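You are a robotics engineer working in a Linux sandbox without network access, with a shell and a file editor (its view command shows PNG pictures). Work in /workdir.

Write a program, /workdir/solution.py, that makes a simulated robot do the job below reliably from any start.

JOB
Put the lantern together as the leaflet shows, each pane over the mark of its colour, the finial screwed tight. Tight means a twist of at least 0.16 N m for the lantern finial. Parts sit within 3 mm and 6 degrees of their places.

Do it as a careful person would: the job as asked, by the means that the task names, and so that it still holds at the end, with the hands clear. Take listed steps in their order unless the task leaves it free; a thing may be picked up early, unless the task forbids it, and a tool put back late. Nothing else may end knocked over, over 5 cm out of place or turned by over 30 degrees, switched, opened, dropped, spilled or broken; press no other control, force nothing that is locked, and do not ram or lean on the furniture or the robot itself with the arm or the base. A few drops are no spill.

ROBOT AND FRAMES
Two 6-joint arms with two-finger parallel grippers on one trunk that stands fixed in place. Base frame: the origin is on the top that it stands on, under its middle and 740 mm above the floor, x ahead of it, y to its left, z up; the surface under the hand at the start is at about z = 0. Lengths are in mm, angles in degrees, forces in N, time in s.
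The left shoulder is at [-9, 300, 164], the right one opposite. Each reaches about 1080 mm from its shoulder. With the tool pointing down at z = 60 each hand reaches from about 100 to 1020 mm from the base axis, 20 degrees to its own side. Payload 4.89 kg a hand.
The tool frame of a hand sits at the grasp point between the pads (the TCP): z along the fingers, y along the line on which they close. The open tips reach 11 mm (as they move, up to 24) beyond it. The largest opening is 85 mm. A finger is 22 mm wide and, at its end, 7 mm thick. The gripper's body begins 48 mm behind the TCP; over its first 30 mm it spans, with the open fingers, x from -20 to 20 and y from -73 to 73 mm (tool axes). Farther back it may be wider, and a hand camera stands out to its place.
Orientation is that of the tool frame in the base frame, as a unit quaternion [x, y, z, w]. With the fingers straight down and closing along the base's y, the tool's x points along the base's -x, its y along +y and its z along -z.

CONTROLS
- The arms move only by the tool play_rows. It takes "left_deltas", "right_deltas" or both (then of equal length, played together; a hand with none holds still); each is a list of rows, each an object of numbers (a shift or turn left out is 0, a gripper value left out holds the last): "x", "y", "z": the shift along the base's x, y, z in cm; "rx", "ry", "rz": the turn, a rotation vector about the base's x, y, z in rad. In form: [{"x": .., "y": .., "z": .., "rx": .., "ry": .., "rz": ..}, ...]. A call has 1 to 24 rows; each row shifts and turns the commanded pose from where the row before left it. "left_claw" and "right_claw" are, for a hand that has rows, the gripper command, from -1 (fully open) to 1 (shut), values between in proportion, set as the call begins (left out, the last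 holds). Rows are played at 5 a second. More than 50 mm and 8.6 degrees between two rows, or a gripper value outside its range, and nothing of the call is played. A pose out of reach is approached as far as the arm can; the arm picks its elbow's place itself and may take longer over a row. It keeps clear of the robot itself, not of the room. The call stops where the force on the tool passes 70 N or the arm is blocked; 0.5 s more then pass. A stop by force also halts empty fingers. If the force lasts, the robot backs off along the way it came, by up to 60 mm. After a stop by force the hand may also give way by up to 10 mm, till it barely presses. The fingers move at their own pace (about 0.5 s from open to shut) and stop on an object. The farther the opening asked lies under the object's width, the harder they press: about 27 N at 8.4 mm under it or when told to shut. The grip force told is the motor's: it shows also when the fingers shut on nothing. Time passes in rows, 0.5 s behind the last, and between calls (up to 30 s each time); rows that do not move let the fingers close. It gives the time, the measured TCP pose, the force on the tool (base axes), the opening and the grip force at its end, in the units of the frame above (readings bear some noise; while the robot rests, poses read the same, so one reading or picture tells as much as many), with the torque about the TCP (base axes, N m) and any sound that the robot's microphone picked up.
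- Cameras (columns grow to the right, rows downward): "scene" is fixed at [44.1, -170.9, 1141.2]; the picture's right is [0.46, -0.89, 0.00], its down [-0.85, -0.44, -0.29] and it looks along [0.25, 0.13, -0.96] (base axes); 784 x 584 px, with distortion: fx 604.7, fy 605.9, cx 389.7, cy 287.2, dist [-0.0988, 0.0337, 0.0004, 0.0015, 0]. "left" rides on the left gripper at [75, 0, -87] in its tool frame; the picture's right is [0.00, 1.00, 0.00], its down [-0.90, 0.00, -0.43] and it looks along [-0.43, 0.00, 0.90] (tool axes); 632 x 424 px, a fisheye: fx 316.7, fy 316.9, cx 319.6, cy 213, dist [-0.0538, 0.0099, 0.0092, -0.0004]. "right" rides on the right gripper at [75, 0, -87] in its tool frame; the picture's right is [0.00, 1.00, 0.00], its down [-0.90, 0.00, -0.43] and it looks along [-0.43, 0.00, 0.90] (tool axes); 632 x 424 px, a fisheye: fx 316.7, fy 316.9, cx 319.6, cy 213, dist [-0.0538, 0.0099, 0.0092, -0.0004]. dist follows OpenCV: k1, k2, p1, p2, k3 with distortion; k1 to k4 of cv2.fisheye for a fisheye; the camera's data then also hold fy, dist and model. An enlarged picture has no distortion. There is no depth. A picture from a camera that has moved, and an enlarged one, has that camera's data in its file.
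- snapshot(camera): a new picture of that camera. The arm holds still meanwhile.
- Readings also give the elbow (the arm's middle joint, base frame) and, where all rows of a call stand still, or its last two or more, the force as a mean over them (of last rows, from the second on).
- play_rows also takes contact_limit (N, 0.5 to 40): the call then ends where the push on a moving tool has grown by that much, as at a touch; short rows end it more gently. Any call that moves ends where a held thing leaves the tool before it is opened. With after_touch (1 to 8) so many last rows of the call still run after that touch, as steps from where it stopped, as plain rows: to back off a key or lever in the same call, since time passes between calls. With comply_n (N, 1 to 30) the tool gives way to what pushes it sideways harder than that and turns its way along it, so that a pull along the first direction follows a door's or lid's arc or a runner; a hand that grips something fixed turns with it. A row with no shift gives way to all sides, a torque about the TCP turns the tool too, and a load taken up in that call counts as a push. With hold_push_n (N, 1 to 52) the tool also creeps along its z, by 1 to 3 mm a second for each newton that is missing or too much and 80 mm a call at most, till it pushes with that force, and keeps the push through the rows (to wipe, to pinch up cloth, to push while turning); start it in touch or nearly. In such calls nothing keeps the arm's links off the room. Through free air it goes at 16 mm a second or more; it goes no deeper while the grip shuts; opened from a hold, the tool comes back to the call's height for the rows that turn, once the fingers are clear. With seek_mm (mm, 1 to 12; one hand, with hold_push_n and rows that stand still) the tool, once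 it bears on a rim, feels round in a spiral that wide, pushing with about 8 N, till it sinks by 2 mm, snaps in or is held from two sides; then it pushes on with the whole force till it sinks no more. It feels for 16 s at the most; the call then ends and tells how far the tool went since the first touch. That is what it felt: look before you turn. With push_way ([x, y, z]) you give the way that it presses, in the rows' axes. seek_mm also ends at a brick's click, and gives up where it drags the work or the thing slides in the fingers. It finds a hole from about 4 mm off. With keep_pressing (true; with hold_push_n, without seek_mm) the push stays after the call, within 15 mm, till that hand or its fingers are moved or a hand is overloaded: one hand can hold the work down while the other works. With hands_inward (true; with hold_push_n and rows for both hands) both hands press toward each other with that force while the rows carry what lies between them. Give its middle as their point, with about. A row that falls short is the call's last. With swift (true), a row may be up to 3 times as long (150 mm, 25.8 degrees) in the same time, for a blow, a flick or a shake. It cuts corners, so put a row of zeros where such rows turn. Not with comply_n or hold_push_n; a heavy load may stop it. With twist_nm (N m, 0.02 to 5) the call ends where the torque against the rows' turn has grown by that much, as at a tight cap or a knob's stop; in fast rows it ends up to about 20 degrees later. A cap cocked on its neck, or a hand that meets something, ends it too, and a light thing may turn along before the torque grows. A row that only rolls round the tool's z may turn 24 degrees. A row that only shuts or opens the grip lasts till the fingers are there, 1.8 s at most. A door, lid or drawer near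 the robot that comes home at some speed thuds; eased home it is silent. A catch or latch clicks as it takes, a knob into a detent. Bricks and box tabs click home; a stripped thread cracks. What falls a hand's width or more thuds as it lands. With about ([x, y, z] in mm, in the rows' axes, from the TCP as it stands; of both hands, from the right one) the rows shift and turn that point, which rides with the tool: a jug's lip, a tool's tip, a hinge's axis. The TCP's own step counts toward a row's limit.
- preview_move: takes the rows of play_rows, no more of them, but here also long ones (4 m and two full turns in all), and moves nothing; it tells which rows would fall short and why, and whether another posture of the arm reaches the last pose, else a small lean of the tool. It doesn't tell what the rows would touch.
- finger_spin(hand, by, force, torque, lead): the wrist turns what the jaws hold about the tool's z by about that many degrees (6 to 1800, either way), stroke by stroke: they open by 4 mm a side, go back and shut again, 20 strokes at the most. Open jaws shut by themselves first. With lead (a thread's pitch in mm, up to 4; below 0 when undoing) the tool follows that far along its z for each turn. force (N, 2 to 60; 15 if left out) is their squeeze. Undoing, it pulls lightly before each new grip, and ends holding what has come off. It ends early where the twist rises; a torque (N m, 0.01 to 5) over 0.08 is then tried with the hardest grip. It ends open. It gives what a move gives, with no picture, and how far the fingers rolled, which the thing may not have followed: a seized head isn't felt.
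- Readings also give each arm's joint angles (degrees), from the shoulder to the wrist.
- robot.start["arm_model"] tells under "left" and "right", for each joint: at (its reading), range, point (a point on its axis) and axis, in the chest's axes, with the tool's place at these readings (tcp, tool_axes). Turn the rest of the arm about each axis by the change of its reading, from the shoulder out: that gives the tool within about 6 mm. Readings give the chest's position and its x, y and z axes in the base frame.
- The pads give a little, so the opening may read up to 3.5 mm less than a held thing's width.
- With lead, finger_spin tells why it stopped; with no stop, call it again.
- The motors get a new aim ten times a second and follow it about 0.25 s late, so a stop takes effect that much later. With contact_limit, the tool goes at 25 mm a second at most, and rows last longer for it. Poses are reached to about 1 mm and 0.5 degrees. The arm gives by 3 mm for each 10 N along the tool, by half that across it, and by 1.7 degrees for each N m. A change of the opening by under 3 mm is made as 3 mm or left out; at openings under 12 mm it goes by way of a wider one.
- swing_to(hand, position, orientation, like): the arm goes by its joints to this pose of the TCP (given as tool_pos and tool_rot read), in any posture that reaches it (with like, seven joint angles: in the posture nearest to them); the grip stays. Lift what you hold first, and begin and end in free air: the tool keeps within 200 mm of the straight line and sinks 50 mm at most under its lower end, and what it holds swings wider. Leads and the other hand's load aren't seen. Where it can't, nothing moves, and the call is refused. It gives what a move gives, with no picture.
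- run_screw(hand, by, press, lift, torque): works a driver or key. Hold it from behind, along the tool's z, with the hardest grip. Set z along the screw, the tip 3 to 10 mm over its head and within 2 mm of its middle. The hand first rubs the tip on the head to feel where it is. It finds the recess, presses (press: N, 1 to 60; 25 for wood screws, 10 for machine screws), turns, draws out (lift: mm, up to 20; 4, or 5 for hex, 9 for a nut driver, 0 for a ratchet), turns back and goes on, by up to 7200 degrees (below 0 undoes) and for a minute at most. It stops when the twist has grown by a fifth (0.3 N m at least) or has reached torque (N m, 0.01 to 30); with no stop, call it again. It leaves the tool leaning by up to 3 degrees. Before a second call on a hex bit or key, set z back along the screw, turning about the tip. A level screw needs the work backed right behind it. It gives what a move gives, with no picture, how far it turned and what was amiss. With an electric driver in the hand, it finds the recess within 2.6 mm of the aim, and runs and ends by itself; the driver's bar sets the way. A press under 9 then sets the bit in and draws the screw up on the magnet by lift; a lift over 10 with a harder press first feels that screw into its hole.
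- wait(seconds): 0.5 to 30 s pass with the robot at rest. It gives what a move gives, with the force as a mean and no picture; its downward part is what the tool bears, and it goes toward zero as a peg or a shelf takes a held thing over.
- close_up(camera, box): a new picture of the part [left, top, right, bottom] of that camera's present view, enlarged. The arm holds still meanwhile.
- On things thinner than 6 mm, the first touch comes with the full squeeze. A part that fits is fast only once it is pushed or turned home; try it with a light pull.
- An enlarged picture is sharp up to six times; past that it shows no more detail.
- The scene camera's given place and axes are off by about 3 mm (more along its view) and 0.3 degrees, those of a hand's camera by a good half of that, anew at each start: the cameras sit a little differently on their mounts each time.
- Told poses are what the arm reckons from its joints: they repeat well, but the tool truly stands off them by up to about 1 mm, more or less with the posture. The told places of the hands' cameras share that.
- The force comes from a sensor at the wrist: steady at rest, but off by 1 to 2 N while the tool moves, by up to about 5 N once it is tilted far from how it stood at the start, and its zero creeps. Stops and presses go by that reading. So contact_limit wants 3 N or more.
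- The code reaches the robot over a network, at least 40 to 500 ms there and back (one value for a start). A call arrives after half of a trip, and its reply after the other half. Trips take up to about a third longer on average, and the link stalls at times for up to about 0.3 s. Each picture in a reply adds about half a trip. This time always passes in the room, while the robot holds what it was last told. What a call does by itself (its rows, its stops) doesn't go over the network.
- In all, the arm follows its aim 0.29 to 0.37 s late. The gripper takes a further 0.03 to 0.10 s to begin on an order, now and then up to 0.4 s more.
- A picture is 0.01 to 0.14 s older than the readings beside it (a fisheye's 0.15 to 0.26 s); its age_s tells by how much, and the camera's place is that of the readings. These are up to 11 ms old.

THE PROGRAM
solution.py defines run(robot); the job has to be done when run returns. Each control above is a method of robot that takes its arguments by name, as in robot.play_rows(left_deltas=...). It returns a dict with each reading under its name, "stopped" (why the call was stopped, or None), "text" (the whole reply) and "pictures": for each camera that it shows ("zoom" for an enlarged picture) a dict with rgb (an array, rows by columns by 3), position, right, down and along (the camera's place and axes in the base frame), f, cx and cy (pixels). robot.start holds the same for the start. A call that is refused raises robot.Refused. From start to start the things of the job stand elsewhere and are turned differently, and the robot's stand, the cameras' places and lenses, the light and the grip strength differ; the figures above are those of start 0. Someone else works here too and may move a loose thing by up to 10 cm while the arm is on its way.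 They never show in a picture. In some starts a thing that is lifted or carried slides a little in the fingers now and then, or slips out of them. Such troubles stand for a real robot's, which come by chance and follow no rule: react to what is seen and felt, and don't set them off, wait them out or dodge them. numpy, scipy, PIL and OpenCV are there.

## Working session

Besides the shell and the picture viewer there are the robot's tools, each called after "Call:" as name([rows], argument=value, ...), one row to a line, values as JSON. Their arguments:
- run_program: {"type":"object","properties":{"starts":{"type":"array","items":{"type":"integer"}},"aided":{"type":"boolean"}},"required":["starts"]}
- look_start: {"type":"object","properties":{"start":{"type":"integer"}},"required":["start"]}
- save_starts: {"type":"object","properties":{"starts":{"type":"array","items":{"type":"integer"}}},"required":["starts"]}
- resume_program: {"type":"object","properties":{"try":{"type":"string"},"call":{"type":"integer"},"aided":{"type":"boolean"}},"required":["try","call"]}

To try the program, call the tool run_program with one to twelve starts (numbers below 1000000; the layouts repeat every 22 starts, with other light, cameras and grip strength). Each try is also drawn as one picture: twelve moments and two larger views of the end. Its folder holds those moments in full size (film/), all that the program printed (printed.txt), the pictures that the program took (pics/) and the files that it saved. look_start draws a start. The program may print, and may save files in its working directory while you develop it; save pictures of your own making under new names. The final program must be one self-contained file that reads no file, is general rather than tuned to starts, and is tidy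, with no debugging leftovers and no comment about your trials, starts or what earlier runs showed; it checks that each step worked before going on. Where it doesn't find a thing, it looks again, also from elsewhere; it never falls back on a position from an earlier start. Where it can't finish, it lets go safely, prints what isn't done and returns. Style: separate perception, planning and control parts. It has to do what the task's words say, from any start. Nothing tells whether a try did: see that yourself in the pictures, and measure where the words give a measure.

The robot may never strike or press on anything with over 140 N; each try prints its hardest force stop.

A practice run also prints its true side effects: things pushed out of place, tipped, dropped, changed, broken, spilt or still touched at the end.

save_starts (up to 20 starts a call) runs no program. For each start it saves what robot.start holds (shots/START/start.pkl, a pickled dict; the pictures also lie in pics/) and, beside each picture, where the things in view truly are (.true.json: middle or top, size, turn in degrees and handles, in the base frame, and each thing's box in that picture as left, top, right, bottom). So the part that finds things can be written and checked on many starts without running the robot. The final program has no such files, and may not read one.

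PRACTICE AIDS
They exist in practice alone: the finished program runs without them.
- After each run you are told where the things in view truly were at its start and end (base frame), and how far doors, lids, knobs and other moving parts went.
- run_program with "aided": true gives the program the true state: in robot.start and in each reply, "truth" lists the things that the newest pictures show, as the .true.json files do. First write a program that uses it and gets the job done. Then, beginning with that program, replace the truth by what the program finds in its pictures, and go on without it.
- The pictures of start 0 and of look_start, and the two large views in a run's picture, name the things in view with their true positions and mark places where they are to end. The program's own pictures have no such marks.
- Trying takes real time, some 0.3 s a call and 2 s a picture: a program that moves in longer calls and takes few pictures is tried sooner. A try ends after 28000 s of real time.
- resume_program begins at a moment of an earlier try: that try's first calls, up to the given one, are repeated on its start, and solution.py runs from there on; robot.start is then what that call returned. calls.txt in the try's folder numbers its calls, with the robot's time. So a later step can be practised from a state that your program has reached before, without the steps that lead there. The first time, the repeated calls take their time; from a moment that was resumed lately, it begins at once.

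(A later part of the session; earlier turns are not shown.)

```bash
cd /workdir; mkdir -p dev; cat > dev/base.py <<'E'
import numpy as np, pickle, time
from scipy.spatial.transform import Rotation as Rot
from PIL import Image

def tool_R(yaw=0.0, pitch=0.0):
    """fingers down; yaw about base z; pitch leans the fingers away from the camera side"""
    R0=np.diag([-1.0,1.0,-1.0])
    return Rot.from_euler('z',yaw,degrees=True).as_matrix()@Rot.from_euler('y',-pitch,degrees=True).as_matrix()@R0

class Dev:
    def __init__(s,robot):
        s.r=robot; s.last=robot.start; s.n=0
    def pose(s,h):
        return np.array(s.last[h+'_tool_pos'],float), Rot.from_quat(s.last[h+'_tool_rot']).as_matrix()
    def move(s,h,p,R=None,step=45,claw=None,**kw):
        p0,R0=s.pose(h)
        if R is None: R=R0
        d=np.array(p,float)-p0; rv=Rot.from_matrix(R@R0.T).as_rotvec()
        n=max(1,int(np.ceil(np.linalg.norm(d)/step)),int(np.ceil(np.degrees(np.linalg.norm(rv))/8)))
        rows=[dict(x=d[0]/n/10,y=d[1]/n/10,z=d[2]/n/10,rx=rv[0]/n,ry=rv[1]/n,rz=rv[2]/n) for _ in range(n)]
        while rows:
            a={h+'_deltas':rows[:24]}; rows=rows[24:]
            if claw is not None: a[h+'_claw']=claw
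            s.last=s.r.play_rows(**a,**kw)
            if s.last['stopped']: print('stopped',s.last['stopped']); break
        return s.last
    def snap(s,cam,name):
        o=s.r.snapshot(camera=cam); p=o['pictures'][cam]
        pickle.dump({'pic':p,'read':{k:v for k,v in o.items() if k!='pictures'}},open(name+'.pkl','wb'))
        Image.fromarray(p['rgb']).save(name+'.png'); return o
    def zoom(s,cam,box,name):
        o=s.r.close_up(camera=cam,box=box); p=o['pictures']['zoom']
        pickle.dump({'pic':p,'read':{k:v for k,v in o.items() if k!='pictures'}},open(name+'.pkl','wb'))
        Image.fromarray(p['rgb']).save(name+'.png'); return o
E
cat dev/base.py > solution.py; cat >> solution.py <<'E'

def run(robot):
    d=Dev(robot)
    print([k for k in robot.start], dir(robot))
    o=d.move('left',[420,-106,330],tool_R(0,35))
    print(o['text']); print(list(o['pictures']))
    o=d.snap('left','leaf'); print(o['text'])
    for i,(x,y) in enumerate([(100,30),(250,30),(400,30),(100,150),(250,150),(400,150)]):
        o=d.zoom('left',[x,y,x+170,y+150],f'z{i}')
    print(o['text']); print({k:(v if k!='rgb' else v.shape) for k,v in o['pictures']['zoom'].items()})
E
```

```text
(no output)
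```

Call:
run_program(starts=[0], aided=true)

```text
start 0: the program ran to its end; ended at 6 s after 8 calls; force stops 0; side effects: none; picture: runs/003_start0/film.png
truly, at the start (base frame, mm): lantern frame middle [326.0, -89.0, 58.0], turned 148.0 degrees; lantern pane middle [238.0, -290.0, 58.0], turned 12.0 degrees; lantern pane middle [359.0, 127.0, 58.0], turned 11.0 degrees; lantern roof middle [186.0, 239.0, 61.0], turned -156.0 degrees; lantern pane middle [369.0, 80.0, 58.0], turned 11.0 degrees; lantern pane middle [228.0, -243.0, 58.0], turned 12.0 degrees; lantern candle middle [245.0, -566.0, 36.0], turned 7.0 degrees; lantern pane middle [350.0, 174.0, 58.0], turned 11.0 degrees; lantern pane middle [248.0, -337.0, 58.0], turned 12.0 degrees; lantern pane middle [341.0, 221.0, 58.0], turned 11.0 degrees; candle cup middle [373.0, -283.0, 15.0], turned -28.0 degrees; lantern dome middle [472.0, -248.0, 17.0], turned -145.0 degrees; lantern pane middle [258.0, -384.0, 58.0], turned 12.0 degrees; lantern finial middle [391.0, -431.0, 13.0], turned -137.0 degrees; leaflet middle [626.0, -106.0, 133.0], turned -89.0 degrees; pane holder middle [243.0, -313.0, 14.0], turned -78.0 degrees
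truly, at the end (base frame, mm): lantern frame middle [326.0, -89.0, 58.0], turned 148.0 degrees; lantern pane middle [238.0, -290.0, 58.0], turned 12.0 degrees; lantern pane middle [359.0, 127.0, 58.0], turned 11.0 degrees; lantern roof middle [186.0, 239.0, 61.0], turned -156.0 degrees; lantern pane middle [369.0, 80.0, 58.0], turned 11.0 degrees; lantern pane middle [228.0, -243.0, 58.0], turned 12.0 degrees; lantern candle middle [245.0, -566.0, 36.0], turned 7.0 degrees; lantern pane middle [350.0, 174.0, 58.0], turned 11.0 degrees; lantern pane middle [248.0, -337.0, 58.0], turned 12.0 degrees; lantern pane middle [341.0, 221.0, 58.0], turned 11.0 degrees; candle cup middle [373.0, -283.0, 15.0], turned -28.0 degrees; lantern dome middle [472.0, -248.0, 17.0], turned -145.0 degrees; lantern pane middle [258.0, -384.0, 58.0], turned 12.0 degrees; lantern finial middle [391.0, -431.0, 13.0], turned -137.0 degrees; leaflet middle [626.0, -106.0, 133.0], turned -89.0 degrees; pane holder middle [243.0, -313.0, 14.0], turned -78.0 degrees
['stopped', 'text', 't', 'left_tool_pos', 'left_tool_rot', 'left_force', 'left_ft_torque', 'left_width', 'left_grip_force', 'left_joint angles', 'left_elbow', 'right_tool_pos', 'right_tool_rot', 'right_force', 'right_ft_torque', 'right_width', 'right_grip_force', 'right_joint angles', 'right_elbow', 'chest position', 'chest axes', 'truth', 'pictures', 'arm_model'] ['Refused', '__class__', '__copy__', '__deepcopy__', '__delattr__', '__dict__', '__dir__', '__doc__', '__eq__', '__firstlineno__', '__format__', '__ge__', '__getattr__', '__getattribute__', '__getstate__', '__gt__', '__hash__', '__init__', '__init_subclass__', '__le__', '__lt__', '__module__', '__ne__', '__new__', '__reduce__', '__reduce_ex__', '__repr__', '__setattr__', '__sizeof__',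 '__static_attributes__', '__str__', '__subclasshook__', '__weakref__', '_answer', '_n', 'start']
t: 1.8
left_tool_pos: [419.8, -106.2, 330.2]
left_tool_rot: [-0.001, 0.954, -0.001, 0.3]
left_force: [0.0, 0.8, -0.3]
left_ft_torque: [-0.11, -0.01, 0.02]
left_width: 85.2
left_grip_force: 0.0
left_joint angles: [53.6, 11.0, 0.0, 92.4, 125.9, 117.4, 48.1]
left_elbow: [102.0, 351.1, 581.0]
right_tool_pos: [498.9, -465.0, 255.5]
right_tool_rot: [0.0, 1.0, 0.0, 0.0]
right_force: [0.0, -0.2, 0.0]
right_ft_torque: [0.02, 0.0, 0.01]
right_width: 85.2
right_grip_force: 0.0
right_joint angles: [-23.6, -8.4, 0.0, 111.2, 102.8, 89.9, -23.6]
right_elbow: [6.0, -389.1, 585.0]
left joints allow a turn about the tool's z of: [220.0, -120.0]
chest position: [-0.1, -0.1, 164.0]
chest axes: [[1.0, 0.0, 0.0], [0.0, 1.0, 0.0], [0.0, 0.0, 1.0]]
[]
taken
2.36 times; it has an f, cx and cy of its own
{'position': array([ 308.1, -106.7,  358.9]), 'right': array([ 0.0014,  1.    , -0.0026]), 'down': array([0.4954, 0.0015, 0.8687]), 'along': array([ 0.8687, -0.0025, -0.4954]), 'f': 748.1, 'cx': -195.0, 'cy': 274.0, 'age_s': 0.188, 'rgb': (632, 632, 3)}
```

```bash
cd /workdir; ls -R runs/003_start0 | head -60; cat runs/003_start0/calls.txt
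```

```text
runs/003_start0:
calls.txt
film
film.png
leaf.pkl
leaf.png
pics
printed.txt
solution.py
z0.pkl
z0.png
z1.pkl
z1.png
z2.pkl
z2.png
z3.pkl
z3.png
z4.pkl
z4.png
z5.pkl
z5.png

runs/003_start0/film:
00_0s.png
01_0s.png
02_0s.png
03_6s.png
04_6s.png
05_6s.png
06_6s.png
07_6s.png
08_6s.png
09_6s.png
10_6s.png
11_6s.png

runs/003_start0/pics:
000_left.json
000_left.png
000_right.json
000_right.png
000_scene.json
000_scene.png
002_left.json
002_left.png
003_zoom.json
003_zoom.png
004_zoom.json
004_zoom.png
005_zoom.json
005_zoom.png
006_zoom.json
006_zoom.png
007_zoom.json
007_zoom.png
008_zoom.json
008_zoom.png
1 1.8 s play_rows
2 2.0 s snapshot
3 2.6 s close_up
4 3.2 s close_up
5 3.8 s close_up
6 4.3 s close_up
7 4.9 s close_up
8 5.5 s close_up
```

View /workdir/runs/003_start0/leaf.png

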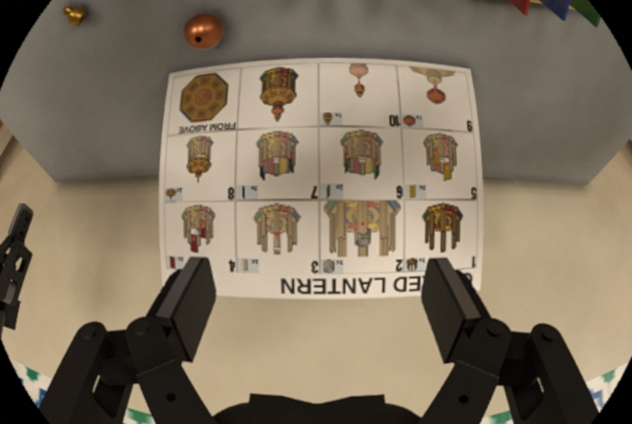

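```bash
cd /workdir; cat > mont.py <<'E'
import sys
from PIL import Image
def mont(files,out,cols=3,rot=0,scale=1.0):
    ims=[Image.open(f).convert('RGB') for f in files]
    if rot: ims=[i.rotate(rot,expand=True) for i in ims]
    if scale!=1: ims=[i.resize((int(i.width*scale),int(i.height*scale)),Image.LANCZOS) for i in ims]
    w=max(i.width for i in ims);h=max(i.height for i in ims)
    W=Image.new('RGB',(w*min(cols,len(ims)),h*((len(ims)+cols-1)//cols)))
    for k,i in enumerate(ims): W.paste(i,((k%cols)*w,(k//cols)*h))
    W.save(out)
if __name__=='__main__':
    mont(sys.argv[5:],sys.argv[1],int(sys.argv[2]),int(sys.argv[3]),float(sys.argv[4]))
E
cd runs/003_start0; python3 ../../mont.py ../../pics/m.png 3 180 1 z5.png z4.png z3.png z2.png z1.png z0.png
```

```text
(no output)
```

View /workdir/pics/m.png

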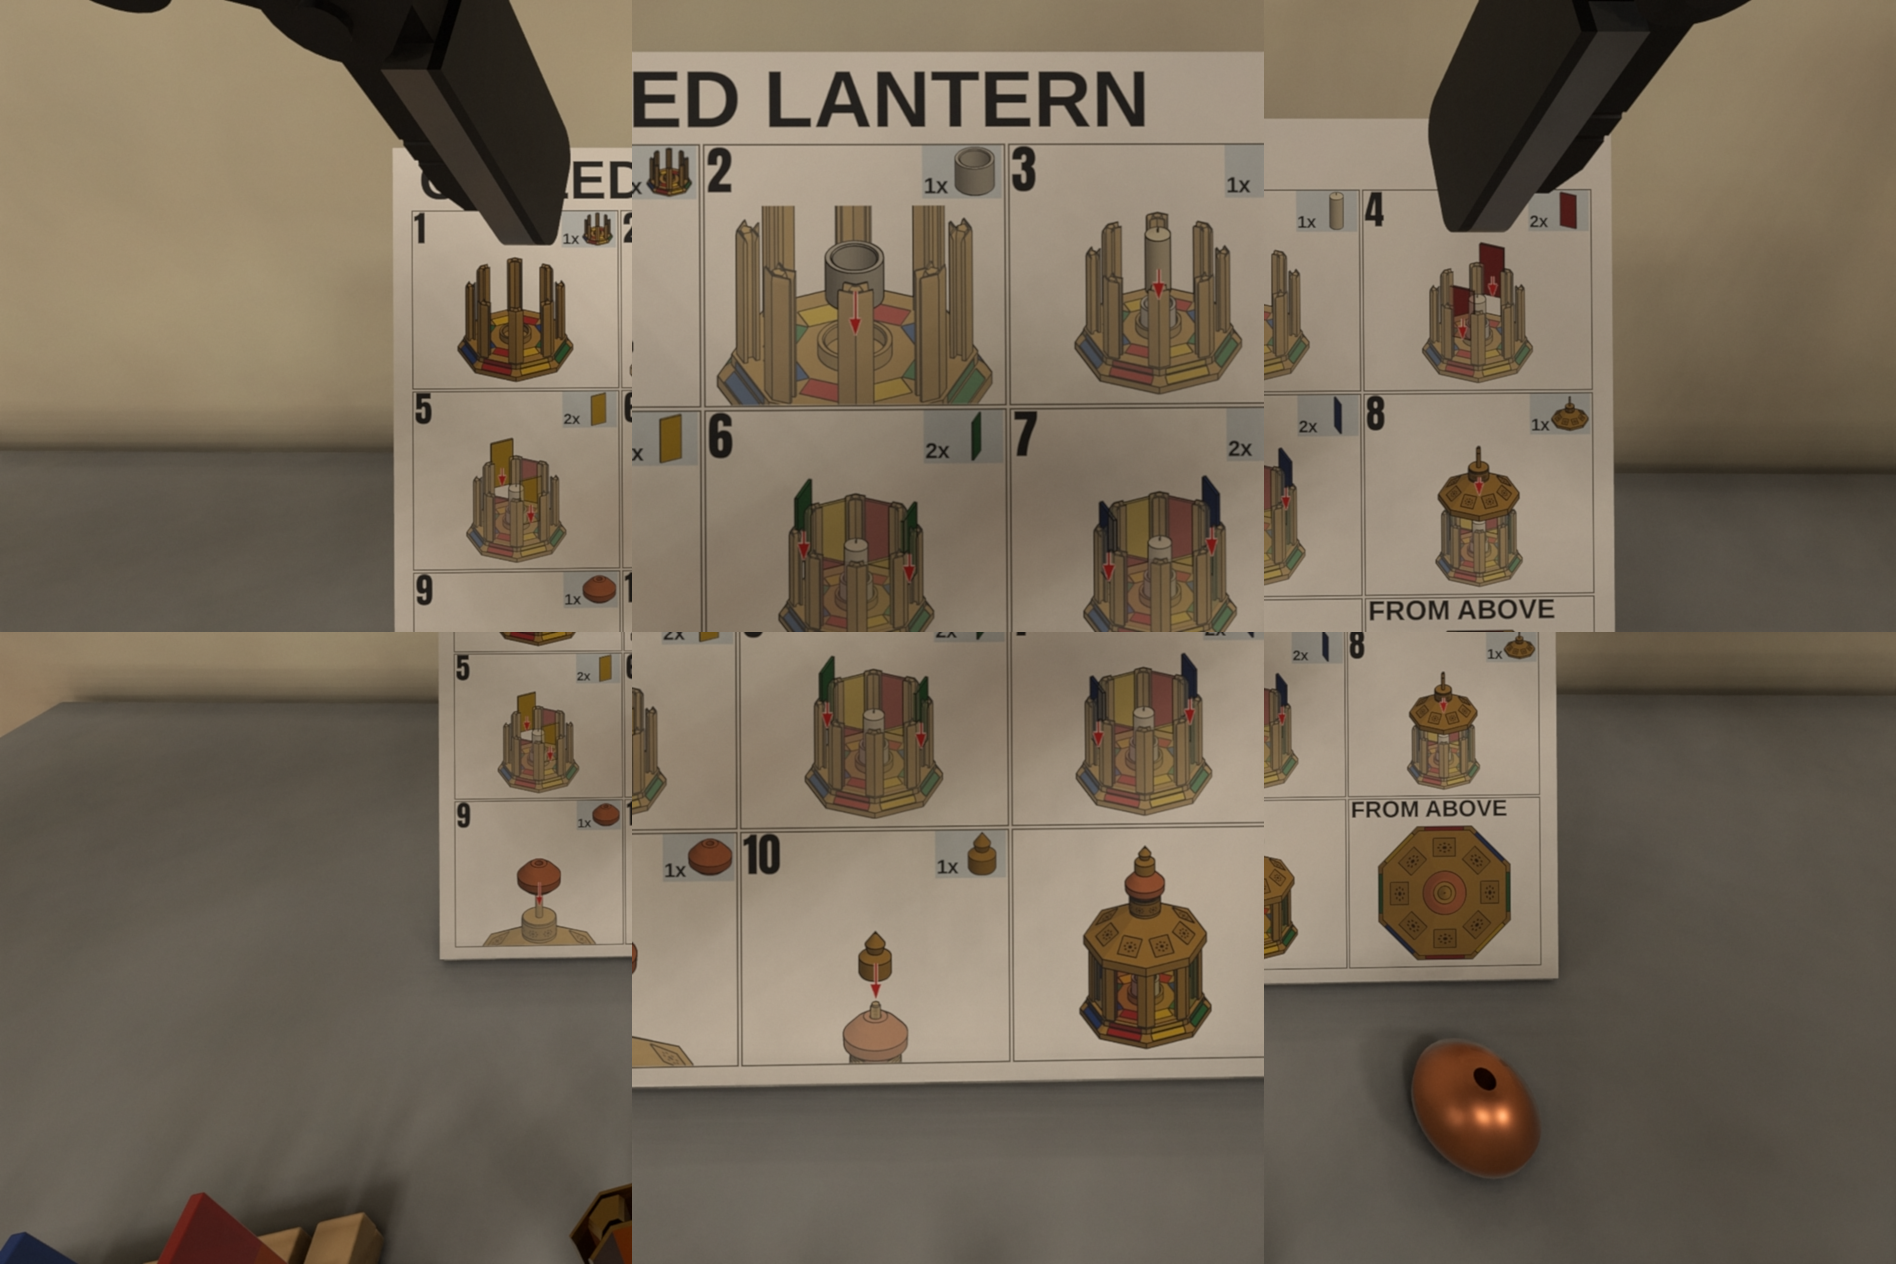

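```bash
cd /workdir; cat >> dev/base.py <<'E'
    def view(s,h,target,dist,yaw,elev,name,size=None,snap=False):
        """camera looks at target from `dist`, elev deg above the horizon; yaw = heading of the view"""
        pitch=(90-elev)-25.5
        R=tool_R(yaw,pitch)
        al=R@np.array([-0.43,0,0.903])
        cam=np.array(target,float)-dist*al
        p=cam-R@np.array([75,0,-87.])
        s.move(h,p,R)
        s.last=s.r.wait(seconds=0.5)
        if snap: s.snap(h,name+'_full')
        if size:
            r=316.7*size/2/dist
            s.zoom(h,[int(319.6-r),int(213-r),int(319.6+r),int(213+r)],name)
E
cat dev/base.py > solution.py; cat >> solution.py <<'E'

def run(robot):
    d=Dev(robot)
    d.move('right',[450,-600,350])
    F=[326,-89,60]
    d.move('left',[400,-22,400])
    d.view('left',F,300,0,90,'frame_top',200,True)
    d.view('left',F,270,-90,60,'frame_60',200,True)
    d.view('left',[326,-89,110],230,-90,64,'frame_posts',170)
    d.view('left',F,330,-80,35,'frame_35',200)
    d.move('left',[330,200,350],tool_R(0,0))
    d.view('left',[355,150,50],250,-80,64,'holder',220,True)
    d.view('left',[355,150,50],300,0,64,'holder2',220,True)
    d.view('left',[186,239,60],280,-120,64,'roof',180,True)
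    d.view('left',[186,239,60],350,-150,25,'roof_side',180,True)
    d.zoom('left',[290,140,350,200],'roof_stud')
    d.move('left',[450,400,400],tool_R(0,0))
    d.view('right',[391,-431,13],180,0,64,'finial',60,True)
    d.view('right',[391,-431,13],180,-47,90,'finial_top',60,True)
    d.view('right',[391,-431,13],220,43,40,'finial_a',70)
    d.view('right',[391,-431,13],220,-137,40,'finial_b',70)
    d.move('right',[450,-400,300],tool_R(0,0))
    d.view('right',[373,-283,15],220,30,60,'cup',70)
    d.view('right',[472,-248,17],240,90,60,'dome',75)
    d.view('right',[472,-248,17],280,110,30,'dome_side',85)
    d.move('right',[450,-500,300],tool_R(0,0))
    d.view('right',[245,-566,36],280,-120,40,'candle',100)
E
```

```text
(no output)
```

Call:
run_program(starts=[0], aided=true)

```text
start 0: the program ran to its end; ended at 97 s after 63 calls; force stops 0; side effects: none; picture: runs/004_start0/film.png
truly, at the start (base frame, mm): lantern frame middle [326.0, -89.0, 58.0], turned 148.0 degrees; lantern pane middle [238.0, -290.0, 58.0], turned 12.0 degrees; lantern pane middle [359.0, 127.0, 58.0], turned 11.0 degrees; lantern roof middle [186.0, 239.0, 61.0], turned -156.0 degrees; lantern pane middle [369.0, 80.0, 58.0], turned 11.0 degrees; lantern pane middle [228.0, -243.0, 58.0], turned 12.0 degrees; lantern candle middle [245.0, -566.0, 36.0], turned 7.0 degrees; lantern pane middle [350.0, 174.0, 58.0], turned 11.0 degrees; lantern pane middle [248.0, -337.0, 58.0], turned 12.0 degrees; lantern pane middle [341.0, 221.0, 58.0], turned 11.0 degrees; candle cup middle [373.0, -283.0, 15.0], turned -28.0 degrees; lantern dome middle [472.0, -248.0, 17.0], turned -145.0 degrees; lantern pane middle [258.0, -384.0, 58.0], turned 12.0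 degrees; lantern finial middle [391.0, -431.0, 13.0], turned -137.0 degrees; leaflet middle [626.0, -106.0, 133.0], turned -89.0 degrees; pane holder middle [243.0, -313.0, 14.0], turned -78.0 degrees
truly, at the end (base frame, mm): lantern frame middle [326.0, -89.0, 58.0], turned 148.0 degrees; lantern pane middle [242.0, -297.0, 58.0], turned 15.0 degrees; lantern pane middle [359.0, 127.0, 58.0], turned 11.0 degrees; lantern roof middle [186.0, 239.0, 61.0], turned -156.0 degrees; lantern pane middle [369.0, 80.0, 58.0], turned 11.0 degrees; lantern pane middle [230.0, -250.0, 58.0], turned 15.0 degrees; lantern candle middle [245.0, -566.0, 36.0], turned 7.0 degrees; lantern pane middle [350.0, 174.0, 58.0], turned 11.0 degrees; lantern pane middle [255.0, -339.0, 58.0], turned 14.0 degrees; lantern pane middle [341.0, 221.0, 58.0], turned 11.0 degrees; candle cup middle [373.0, -283.0, 15.0], turned -28.0 degrees; lantern dome middle [472.0, -248.0, 17.0], turned -145.0 degrees; lantern pane middle [266.0, -393.0, 58.0], turned 15.0 degrees; lantern finial middle [391.0, -431.0, 13.0], turned -137.0 degrees; pane holder middle [248.0, -320.0, 14.0], turned -75.0 degrees
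```

```bash
cd /workdir/runs/004_start0; python3 ../../mont.py ../../pics/m.png 2 0 1.4 frame_top.png frame_60.png frame_posts.png frame_35.png; python3 ../../mont.py ../../pics/m2.png 3 180 1 holder.png holder2.png roof.png roof_side.png roof_stud.png candle.png;  python3 ../../mont.py ../../pics/m3.png 4 180 0.8 finial.png finial_top.png finial_a.png finial_b.png cup.png dome.png dome_side.png; tail -5 printed.txt | cut -c1-300
```

```text
(no output)
```

View /workdir/pics/m.png

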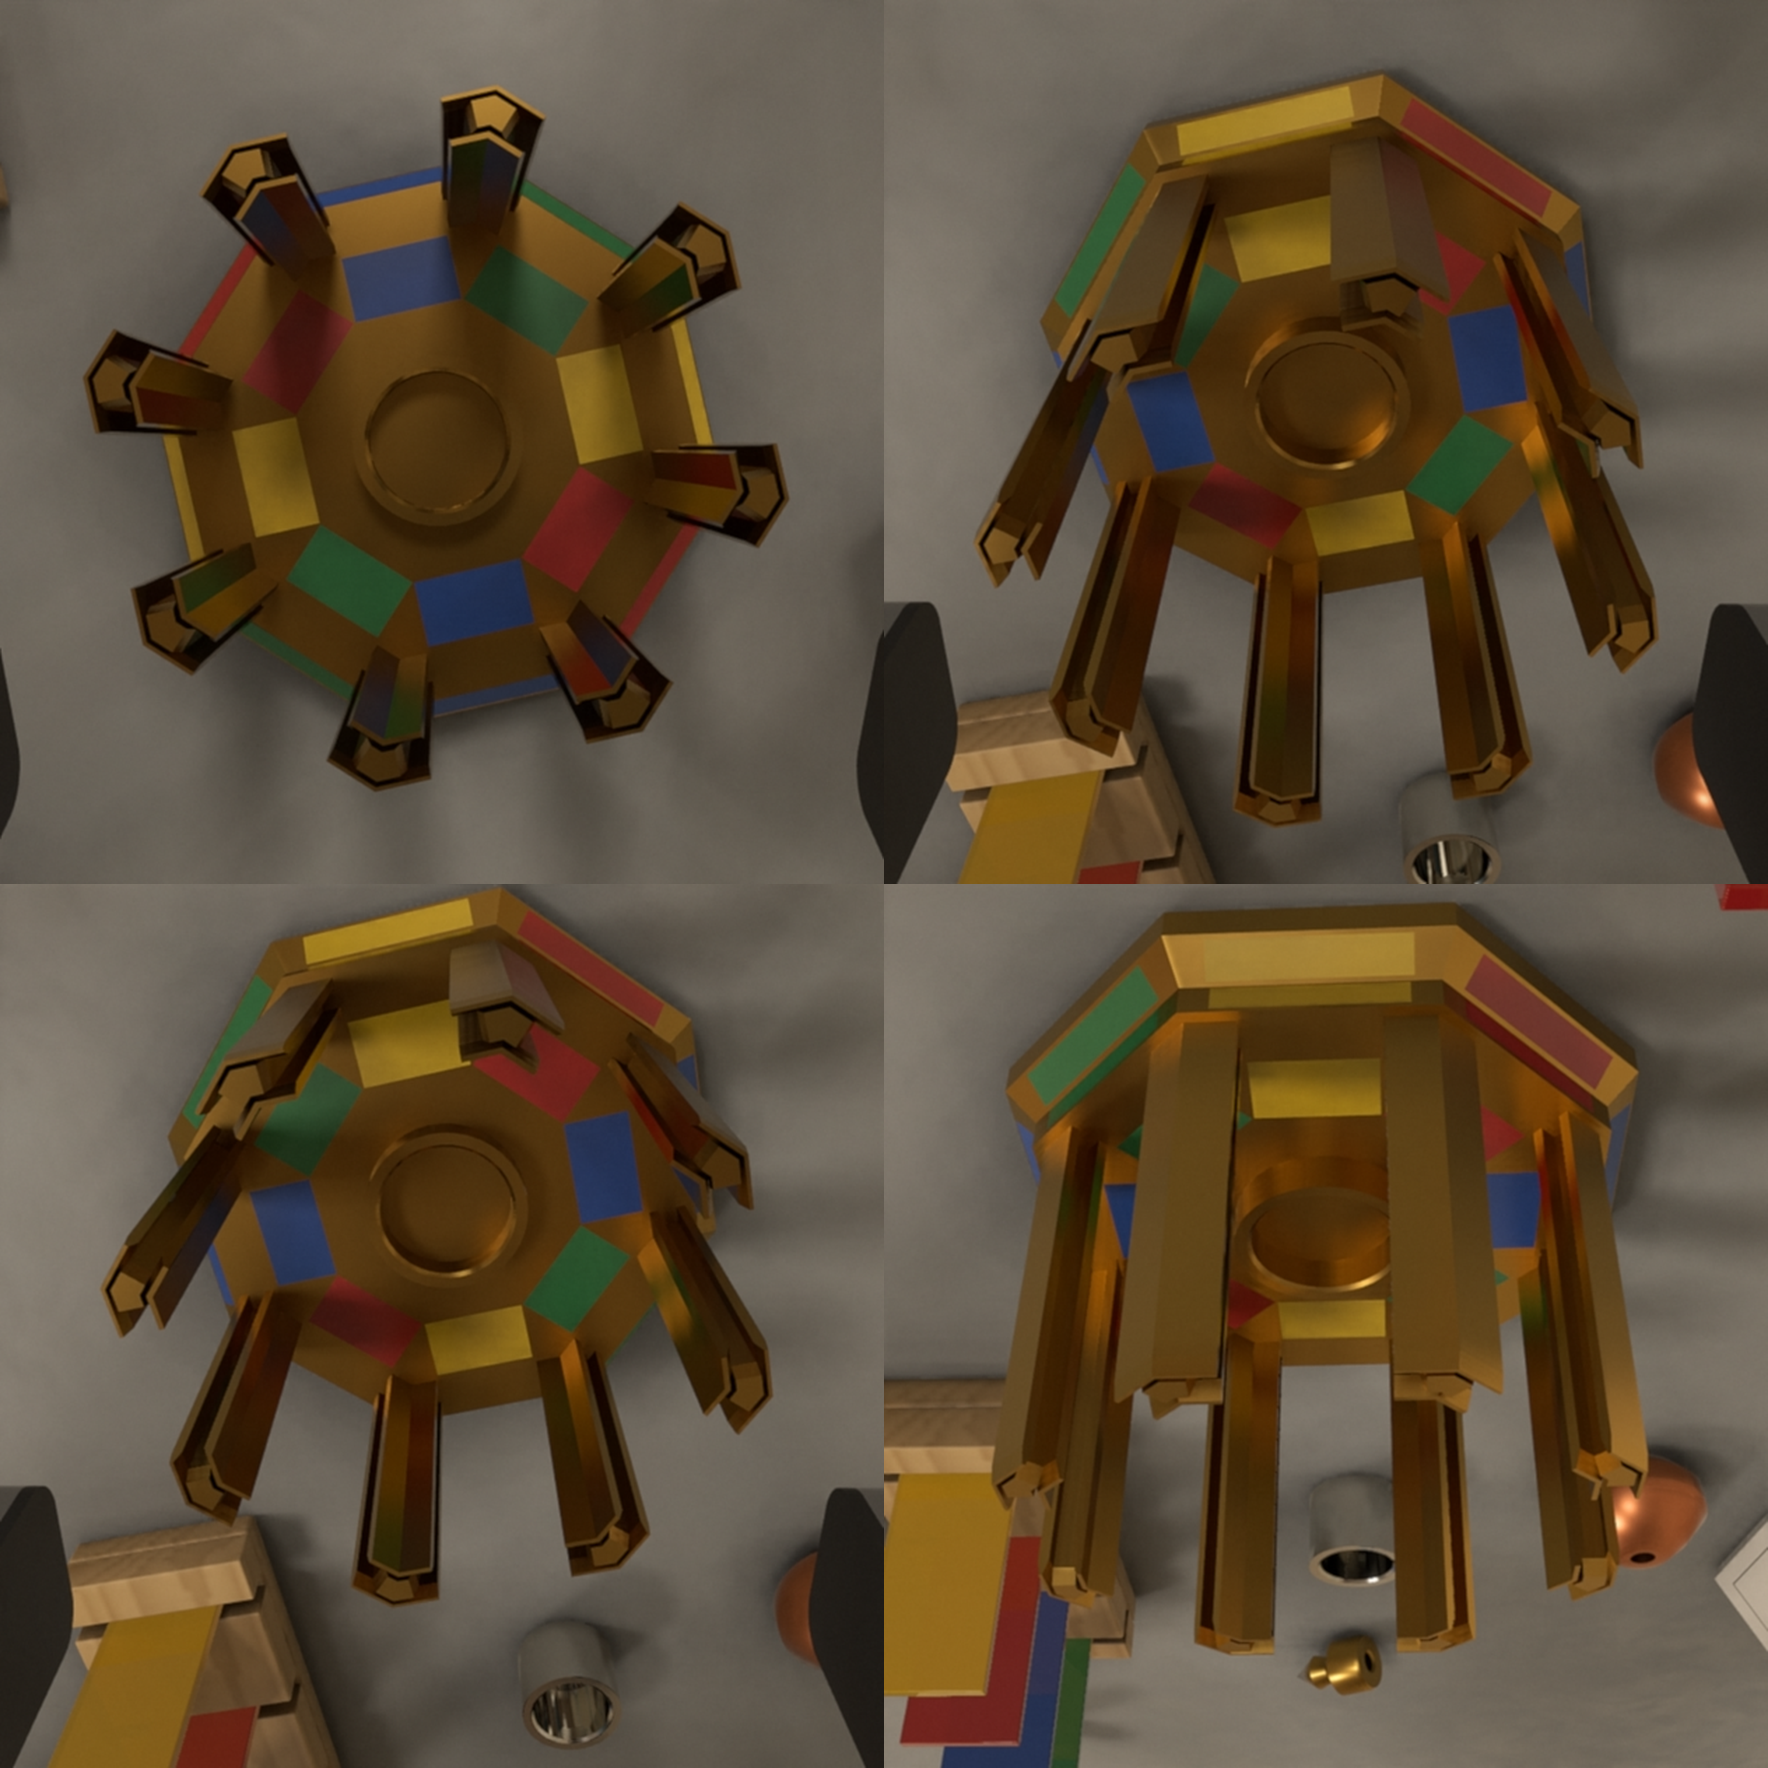

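View /workdir/pics/m2.png

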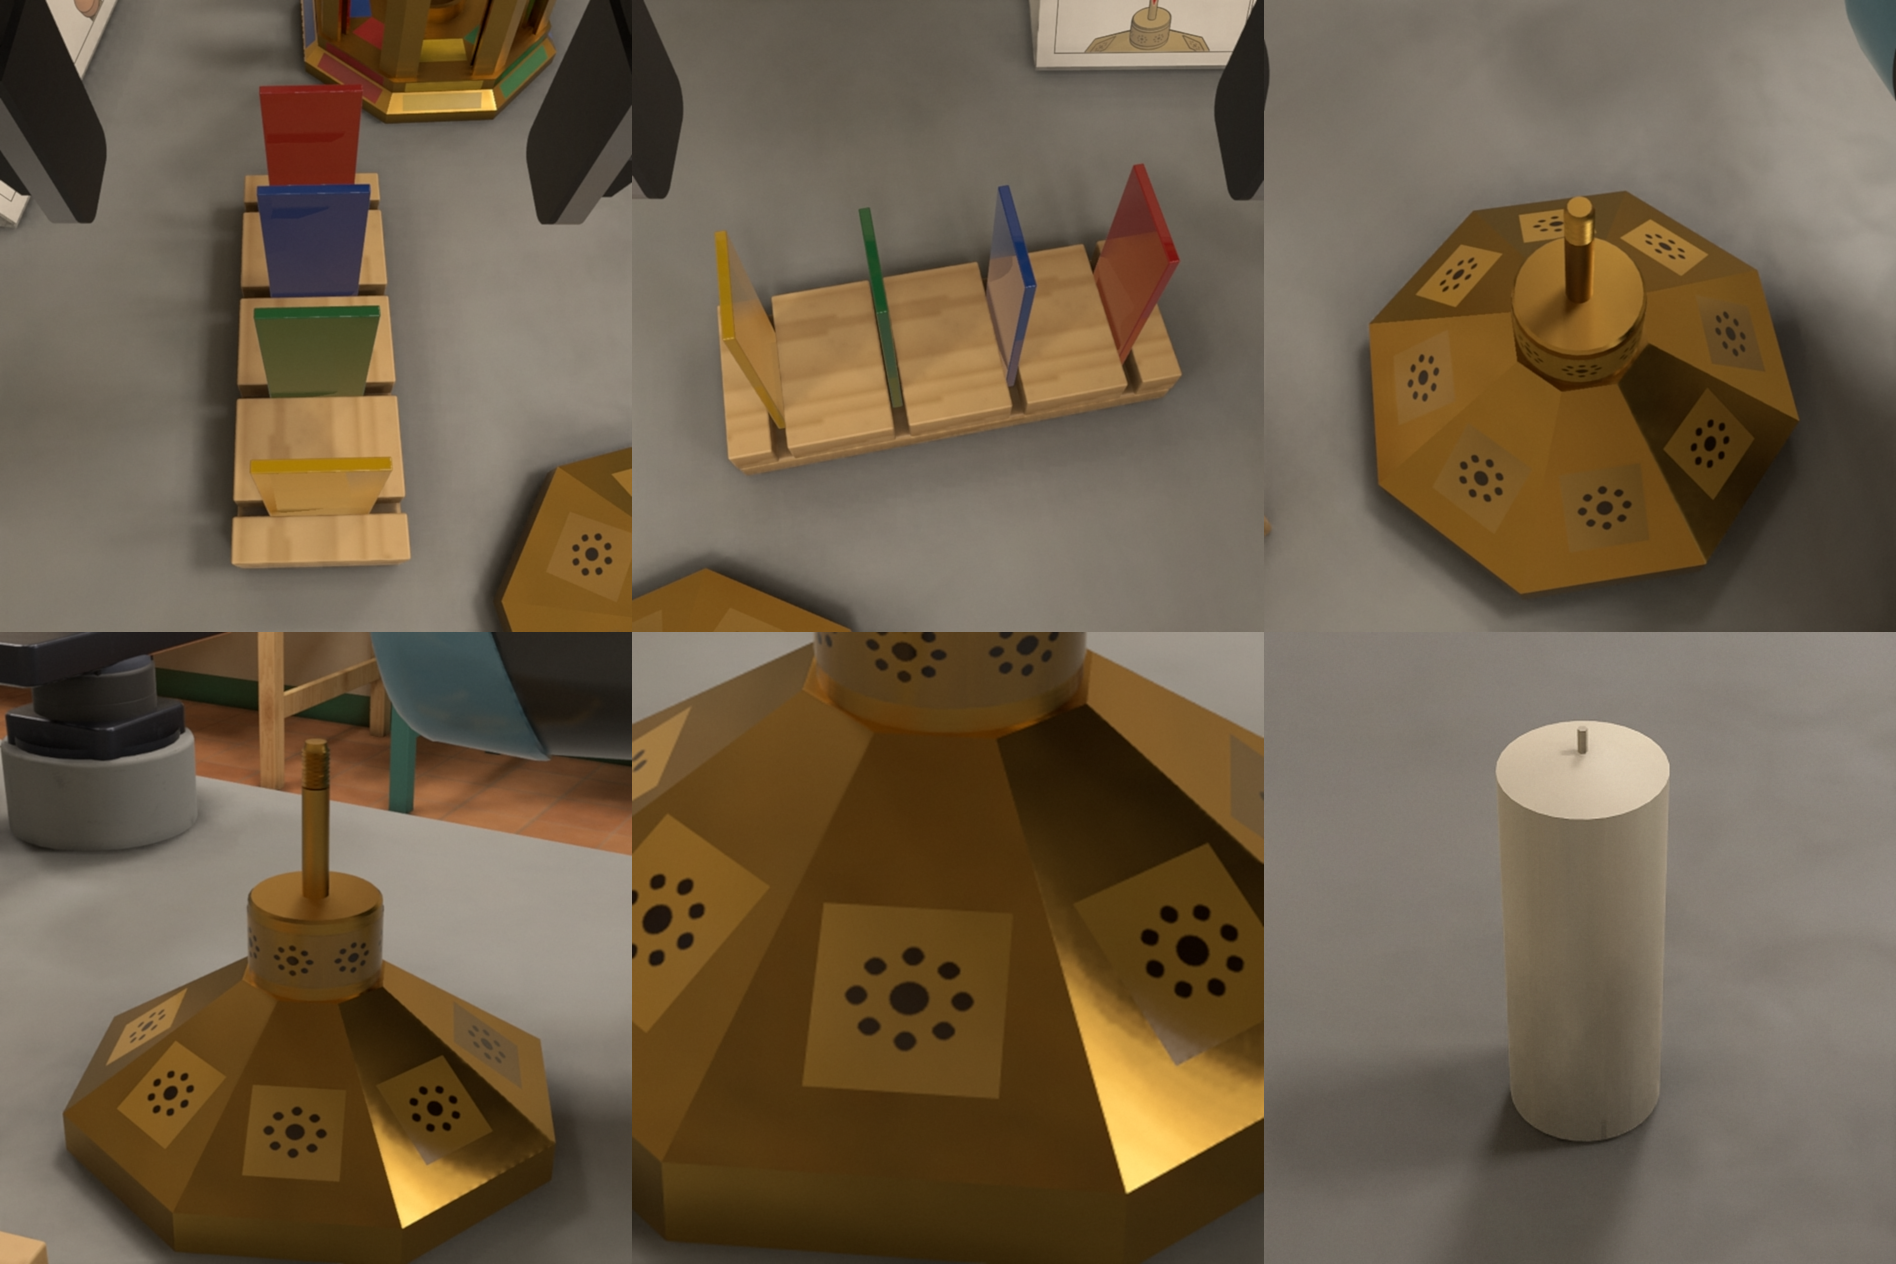

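View /workdir/pics/m3.png

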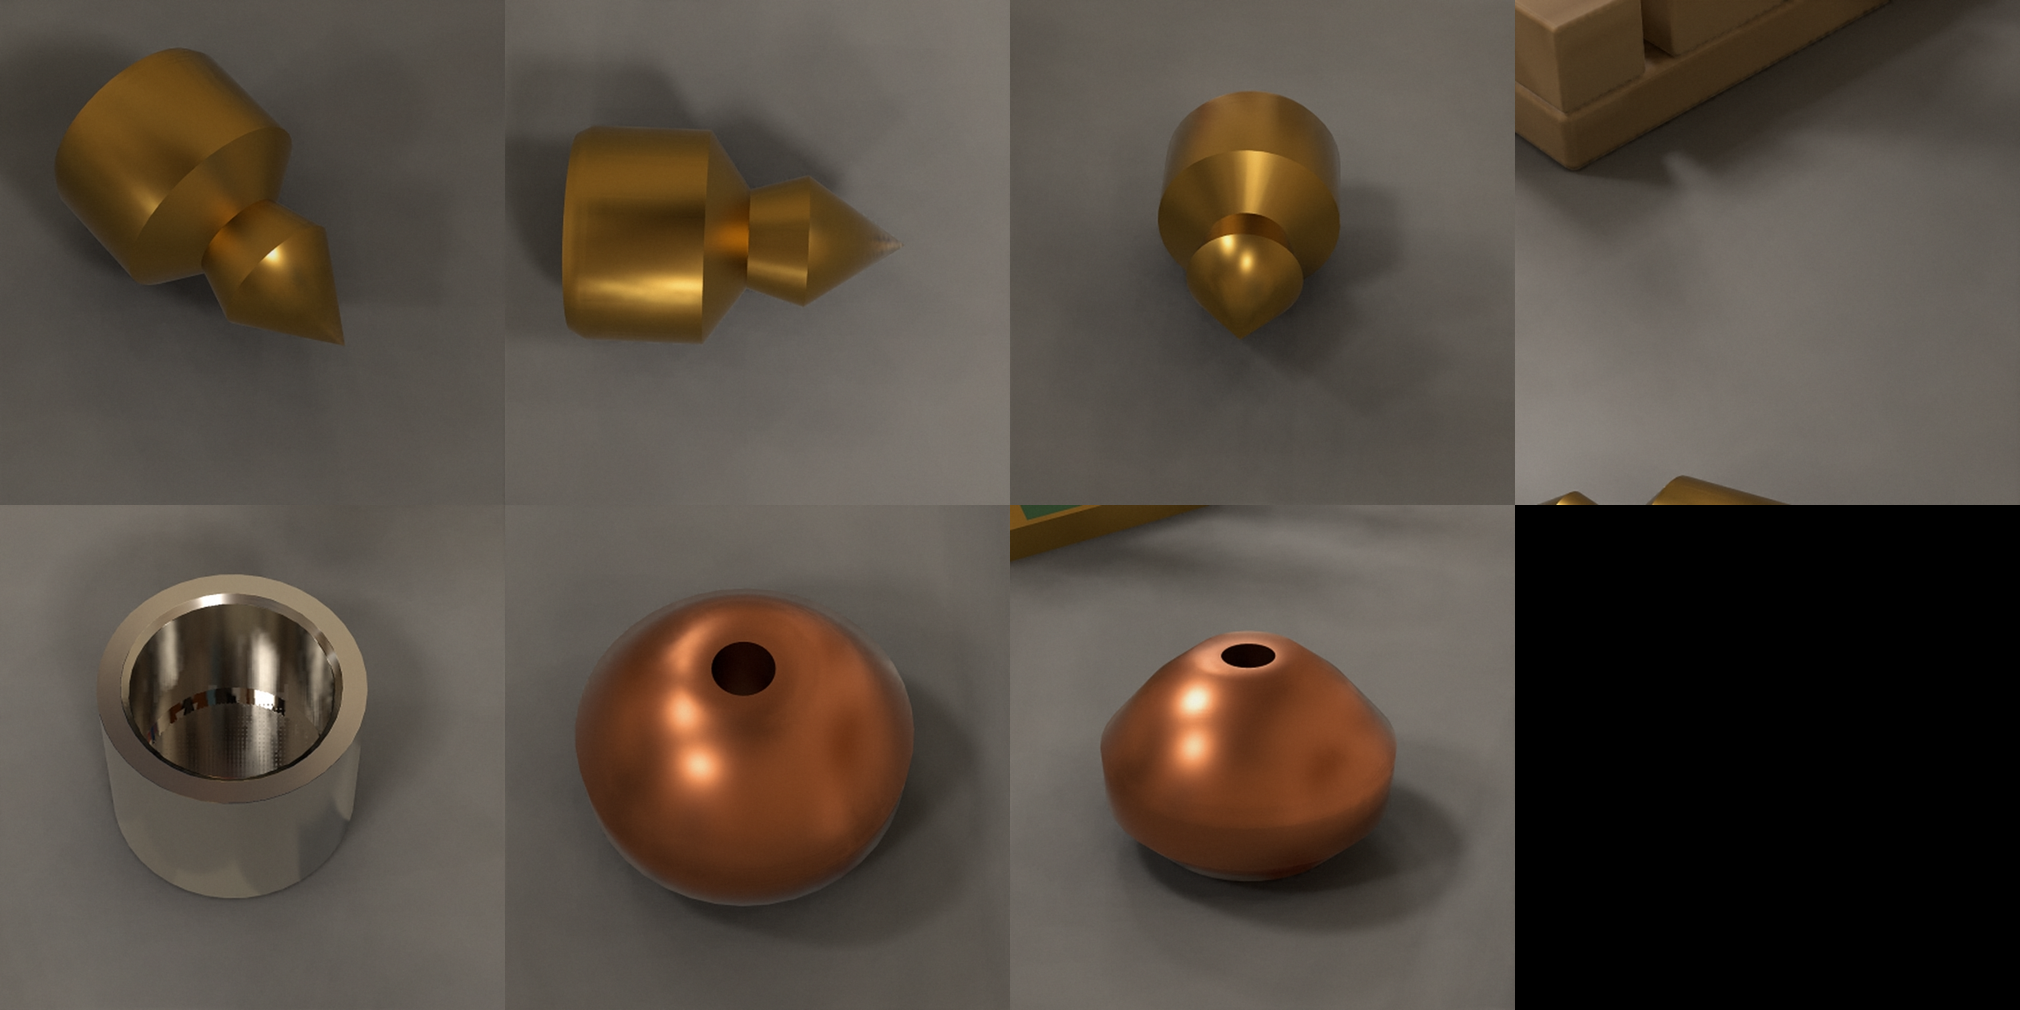

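```bash
cd /workdir; python3 mont.py pics/m.png 5 0 0.6 $(for s in 1 2 3 4 5 6 7 8 9 10 11 12 13 14 15 16 17 18 19 20; do if [ $((s%2)) = 0 ]; then echo shots/$s/pics/000_left.png; else echo shots/$s/pics/000_right.png; fi; done); python3 -c "
import pickle,numpy as np
from scipy.spatial.transform import Rotation as Rot
np.set_printoptions(precision=4,suppress=True,linewidth=200)
for s in range(0,40,4):
    d=pickle.load(open(f'shots/{s}/start.pkl','rb'))
    for h in ('left','right'):
        p=d['pictures'][h]; R=Rot.from_quat(d[h+'_tool_rot']).as_matrix()
        print(s,h,p['rgb'].shape,p['f'],p['cx'],p['cy'],p['fy'],p['dist'],R.T@(p['position']-d[h+'_tool_pos']),R.T@p['along'],R.T@p['right'])
    p=d['pictures']['scene']; print('   scene',p['rgb'].shape,p['f'],p['position'],p['model'])
"
```

```text
0 left (424, 632, 3) 316.7 319.6 213.0 316.9 [-0.0538  0.0099  0.0092 -0.0004] [ 74.9991  -0.55   -87.1   ] [-0.4303 -0.0016  0.9027] [-0.0006  1.      0.0015]
0 right (424, 632, 3) 316.7 319.6 213.0 316.9 [-0.0538  0.0099  0.0092 -0.0004] [ 75.1256   0.6    -87.2504] [-0.43   -0.0006  0.9029] [-0.0006  1.      0.0003]
   scene (584, 784, 3) 604.7 [  44.1 -170.9 1141.2] radial
4 left (424, 632, 3) 316.7 319.6 213.0 316.9 [-0.0538  0.0099  0.0092 -0.0004] [ 75.3   0.4 -87.2] [-0.429   0.0008  0.9033] [0.0017 1.     0.    ]
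4 right (424, 632, 3) 316.7 319.6 213.0 316.9 [-0.0538  0.0099  0.0092 -0.0004] [ 74.5  -0.8 -87.5] [-0.4294  0.0018  0.9031] [ 0.0018  1.     -0.0011]
   scene (584, 784, 3) 711.7 [ 50.6 891.  357. ] radial
8 left (424, 632, 3) 316.7 319.6 213.0 316.9 [-0.0538  0.0099  0.0092 -0.0004] [ 75.6  -0.4 -87.4] [-0.4312  0.0002  0.9022] [0.0014 1.     0.0004]
8 right (424, 632, 3) 316.7 319.6 213.0 316.9 [-0.0538  0.0099  0.0092 -0.0004] [ 74.7   0.7 -87.3] [-0.431   0.0006  0.9024] [ 0.0012  1.     -0.0001]
   scene (584, 784, 3) 637.6 [  42.8  256.1 1113.4] radial
12 left (424, 632, 3) 316.7 319.6 213.0 316.9 [-0.0538  0.0099  0.0092 -0.0004] [ 74.8989   0.6498 -87.2   ] [-0.4299  0.0002  0.9029] [-0.0012  1.     -0.0008]
12 right (424, 632, 3) 316.7 319.6 213.0 316.9 [-0.0538  0.0099  0.0092 -0.0004] [ 75.      -0.7508 -87.3037] [-0.4301 -0.0003  0.9028] [-0.0006  1.      0.0001]
   scene (584, 784, 3) 711.7 [ -581.4 -1330.7  1415.4] radial
16 left (424, 632, 3) 316.7 319.6 213.0 316.9 [-0.0538  0.0099  0.0092 -0.0004] [ 75.   -0.6 -86.9] [-0.4311  0.0007  0.9023] [-0.0009  1.     -0.0012]
16 right (424, 632, 3) 316.7 319.6 213.0 316.9 [-0.0538  0.0099  0.0092 -0.0004] [ 75.5   0.5 -87.3] [-0.4314  0.0005  0.9022] [-0.0012  1.     -0.0012]
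   scene (584, 784, 3) 622.8 [ -93.9 -845.2  764.3] radial
20 left (424, 632, 3) 316.7 319.6 213.0 316.9 [-0.0538  0.0099  0.0092 -0.0004] [ 75.3  -0.5 -87.2] [-0.431  -0.0001  0.9023] [0.0002 1.     0.0002]
20 right (424, 632, 3) 316.7 319.6 213.0 316.9 [-0.0538  0.0099  0.0092 -0.0004] [ 75.5   0.7 -87.1] [-0.431   0.      0.9024] [0.0008 1.     0.0003]
   scene (584, 784, 3) 547.9 [ -32.1  160.8 1196.2] radial
24 left (424, 632, 3) 316.7 319.6 213.0 316.9 [-0.0538  0.0099  0.0092 -0.0004] [ 75.6998  -0.1514 -87.3   ] [-0.4299 -0.0002  0.9029] [0.0004 1.     0.0005]
24 right (424, 632, 3) 316.7 319.6 213.0 316.9 [-0.0538  0.0099  0.0092 -0.0004] [ 74.6986   0.6742 -87.6014] [-0.4308 -0.0003  0.9024] [0.0006 1.     0.0006]
   scene (584, 784, 3) 327.5 [-107.6  -36.   844.5] radial
28 left (424, 632, 3) 316.7 319.6 213.0 316.9 [-0.0538  0.0099  0.0092 -0.0004] [ 75.1252  -0.4    -87.4504] [-0.4289  0.0002  0.9034] [-0.0011  1.     -0.0008]
28 right (424, 632, 3) 316.7 319.6 213.0 316.9 [-0.0538  0.0099  0.0092 -0.0004] [ 75.4275   0.8231 -87.1494] [-0.4297 -0.0003  0.903 ] [-0.0001  1.      0.0004]
   scene (584, 784, 3) 565.6 [ -23.   308.7 1186.6] radial
32 left (424, 632, 3) 316.7 319.6 213.0 316.9 [-0.0538  0.0099  0.0092 -0.0004] [ 74.8     -0.252  -87.0017] [-0.4311 -0.002   0.9023] [0.     1.     0.0022]
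32 right (424, 632, 3) 316.7 319.6 213.0 316.9 [-0.0538  0.0099  0.0092 -0.0004] [ 75.7   0.4 -87.2] [-0.4307 -0.0006  0.9025] [0.0004 1.     0.0008]
   scene (584, 784, 3) 711.7 [-230.4 1611.8 1229.6] radial
36 left (424, 632, 3) 316.7 319.6 213.0 316.9 [-0.0538  0.0099  0.0092 -0.0004] [ 75.099   -0.4004 -87.3   ] [-0.4303  0.0008  0.9027] [0.0019 1.     0.0001]
36 right (424, 632, 3) 316.7 319.6 213.0 316.9 [-0.0538  0.0099  0.0092 -0.0004] [ 75.1   0.7 -87.5] [-0.4301  0.0006  0.9028] [ 0.0008  1.     -0.0004]
   scene (584, 784, 3) 652.3 [ -25.5 -796.   689.9] radial
```

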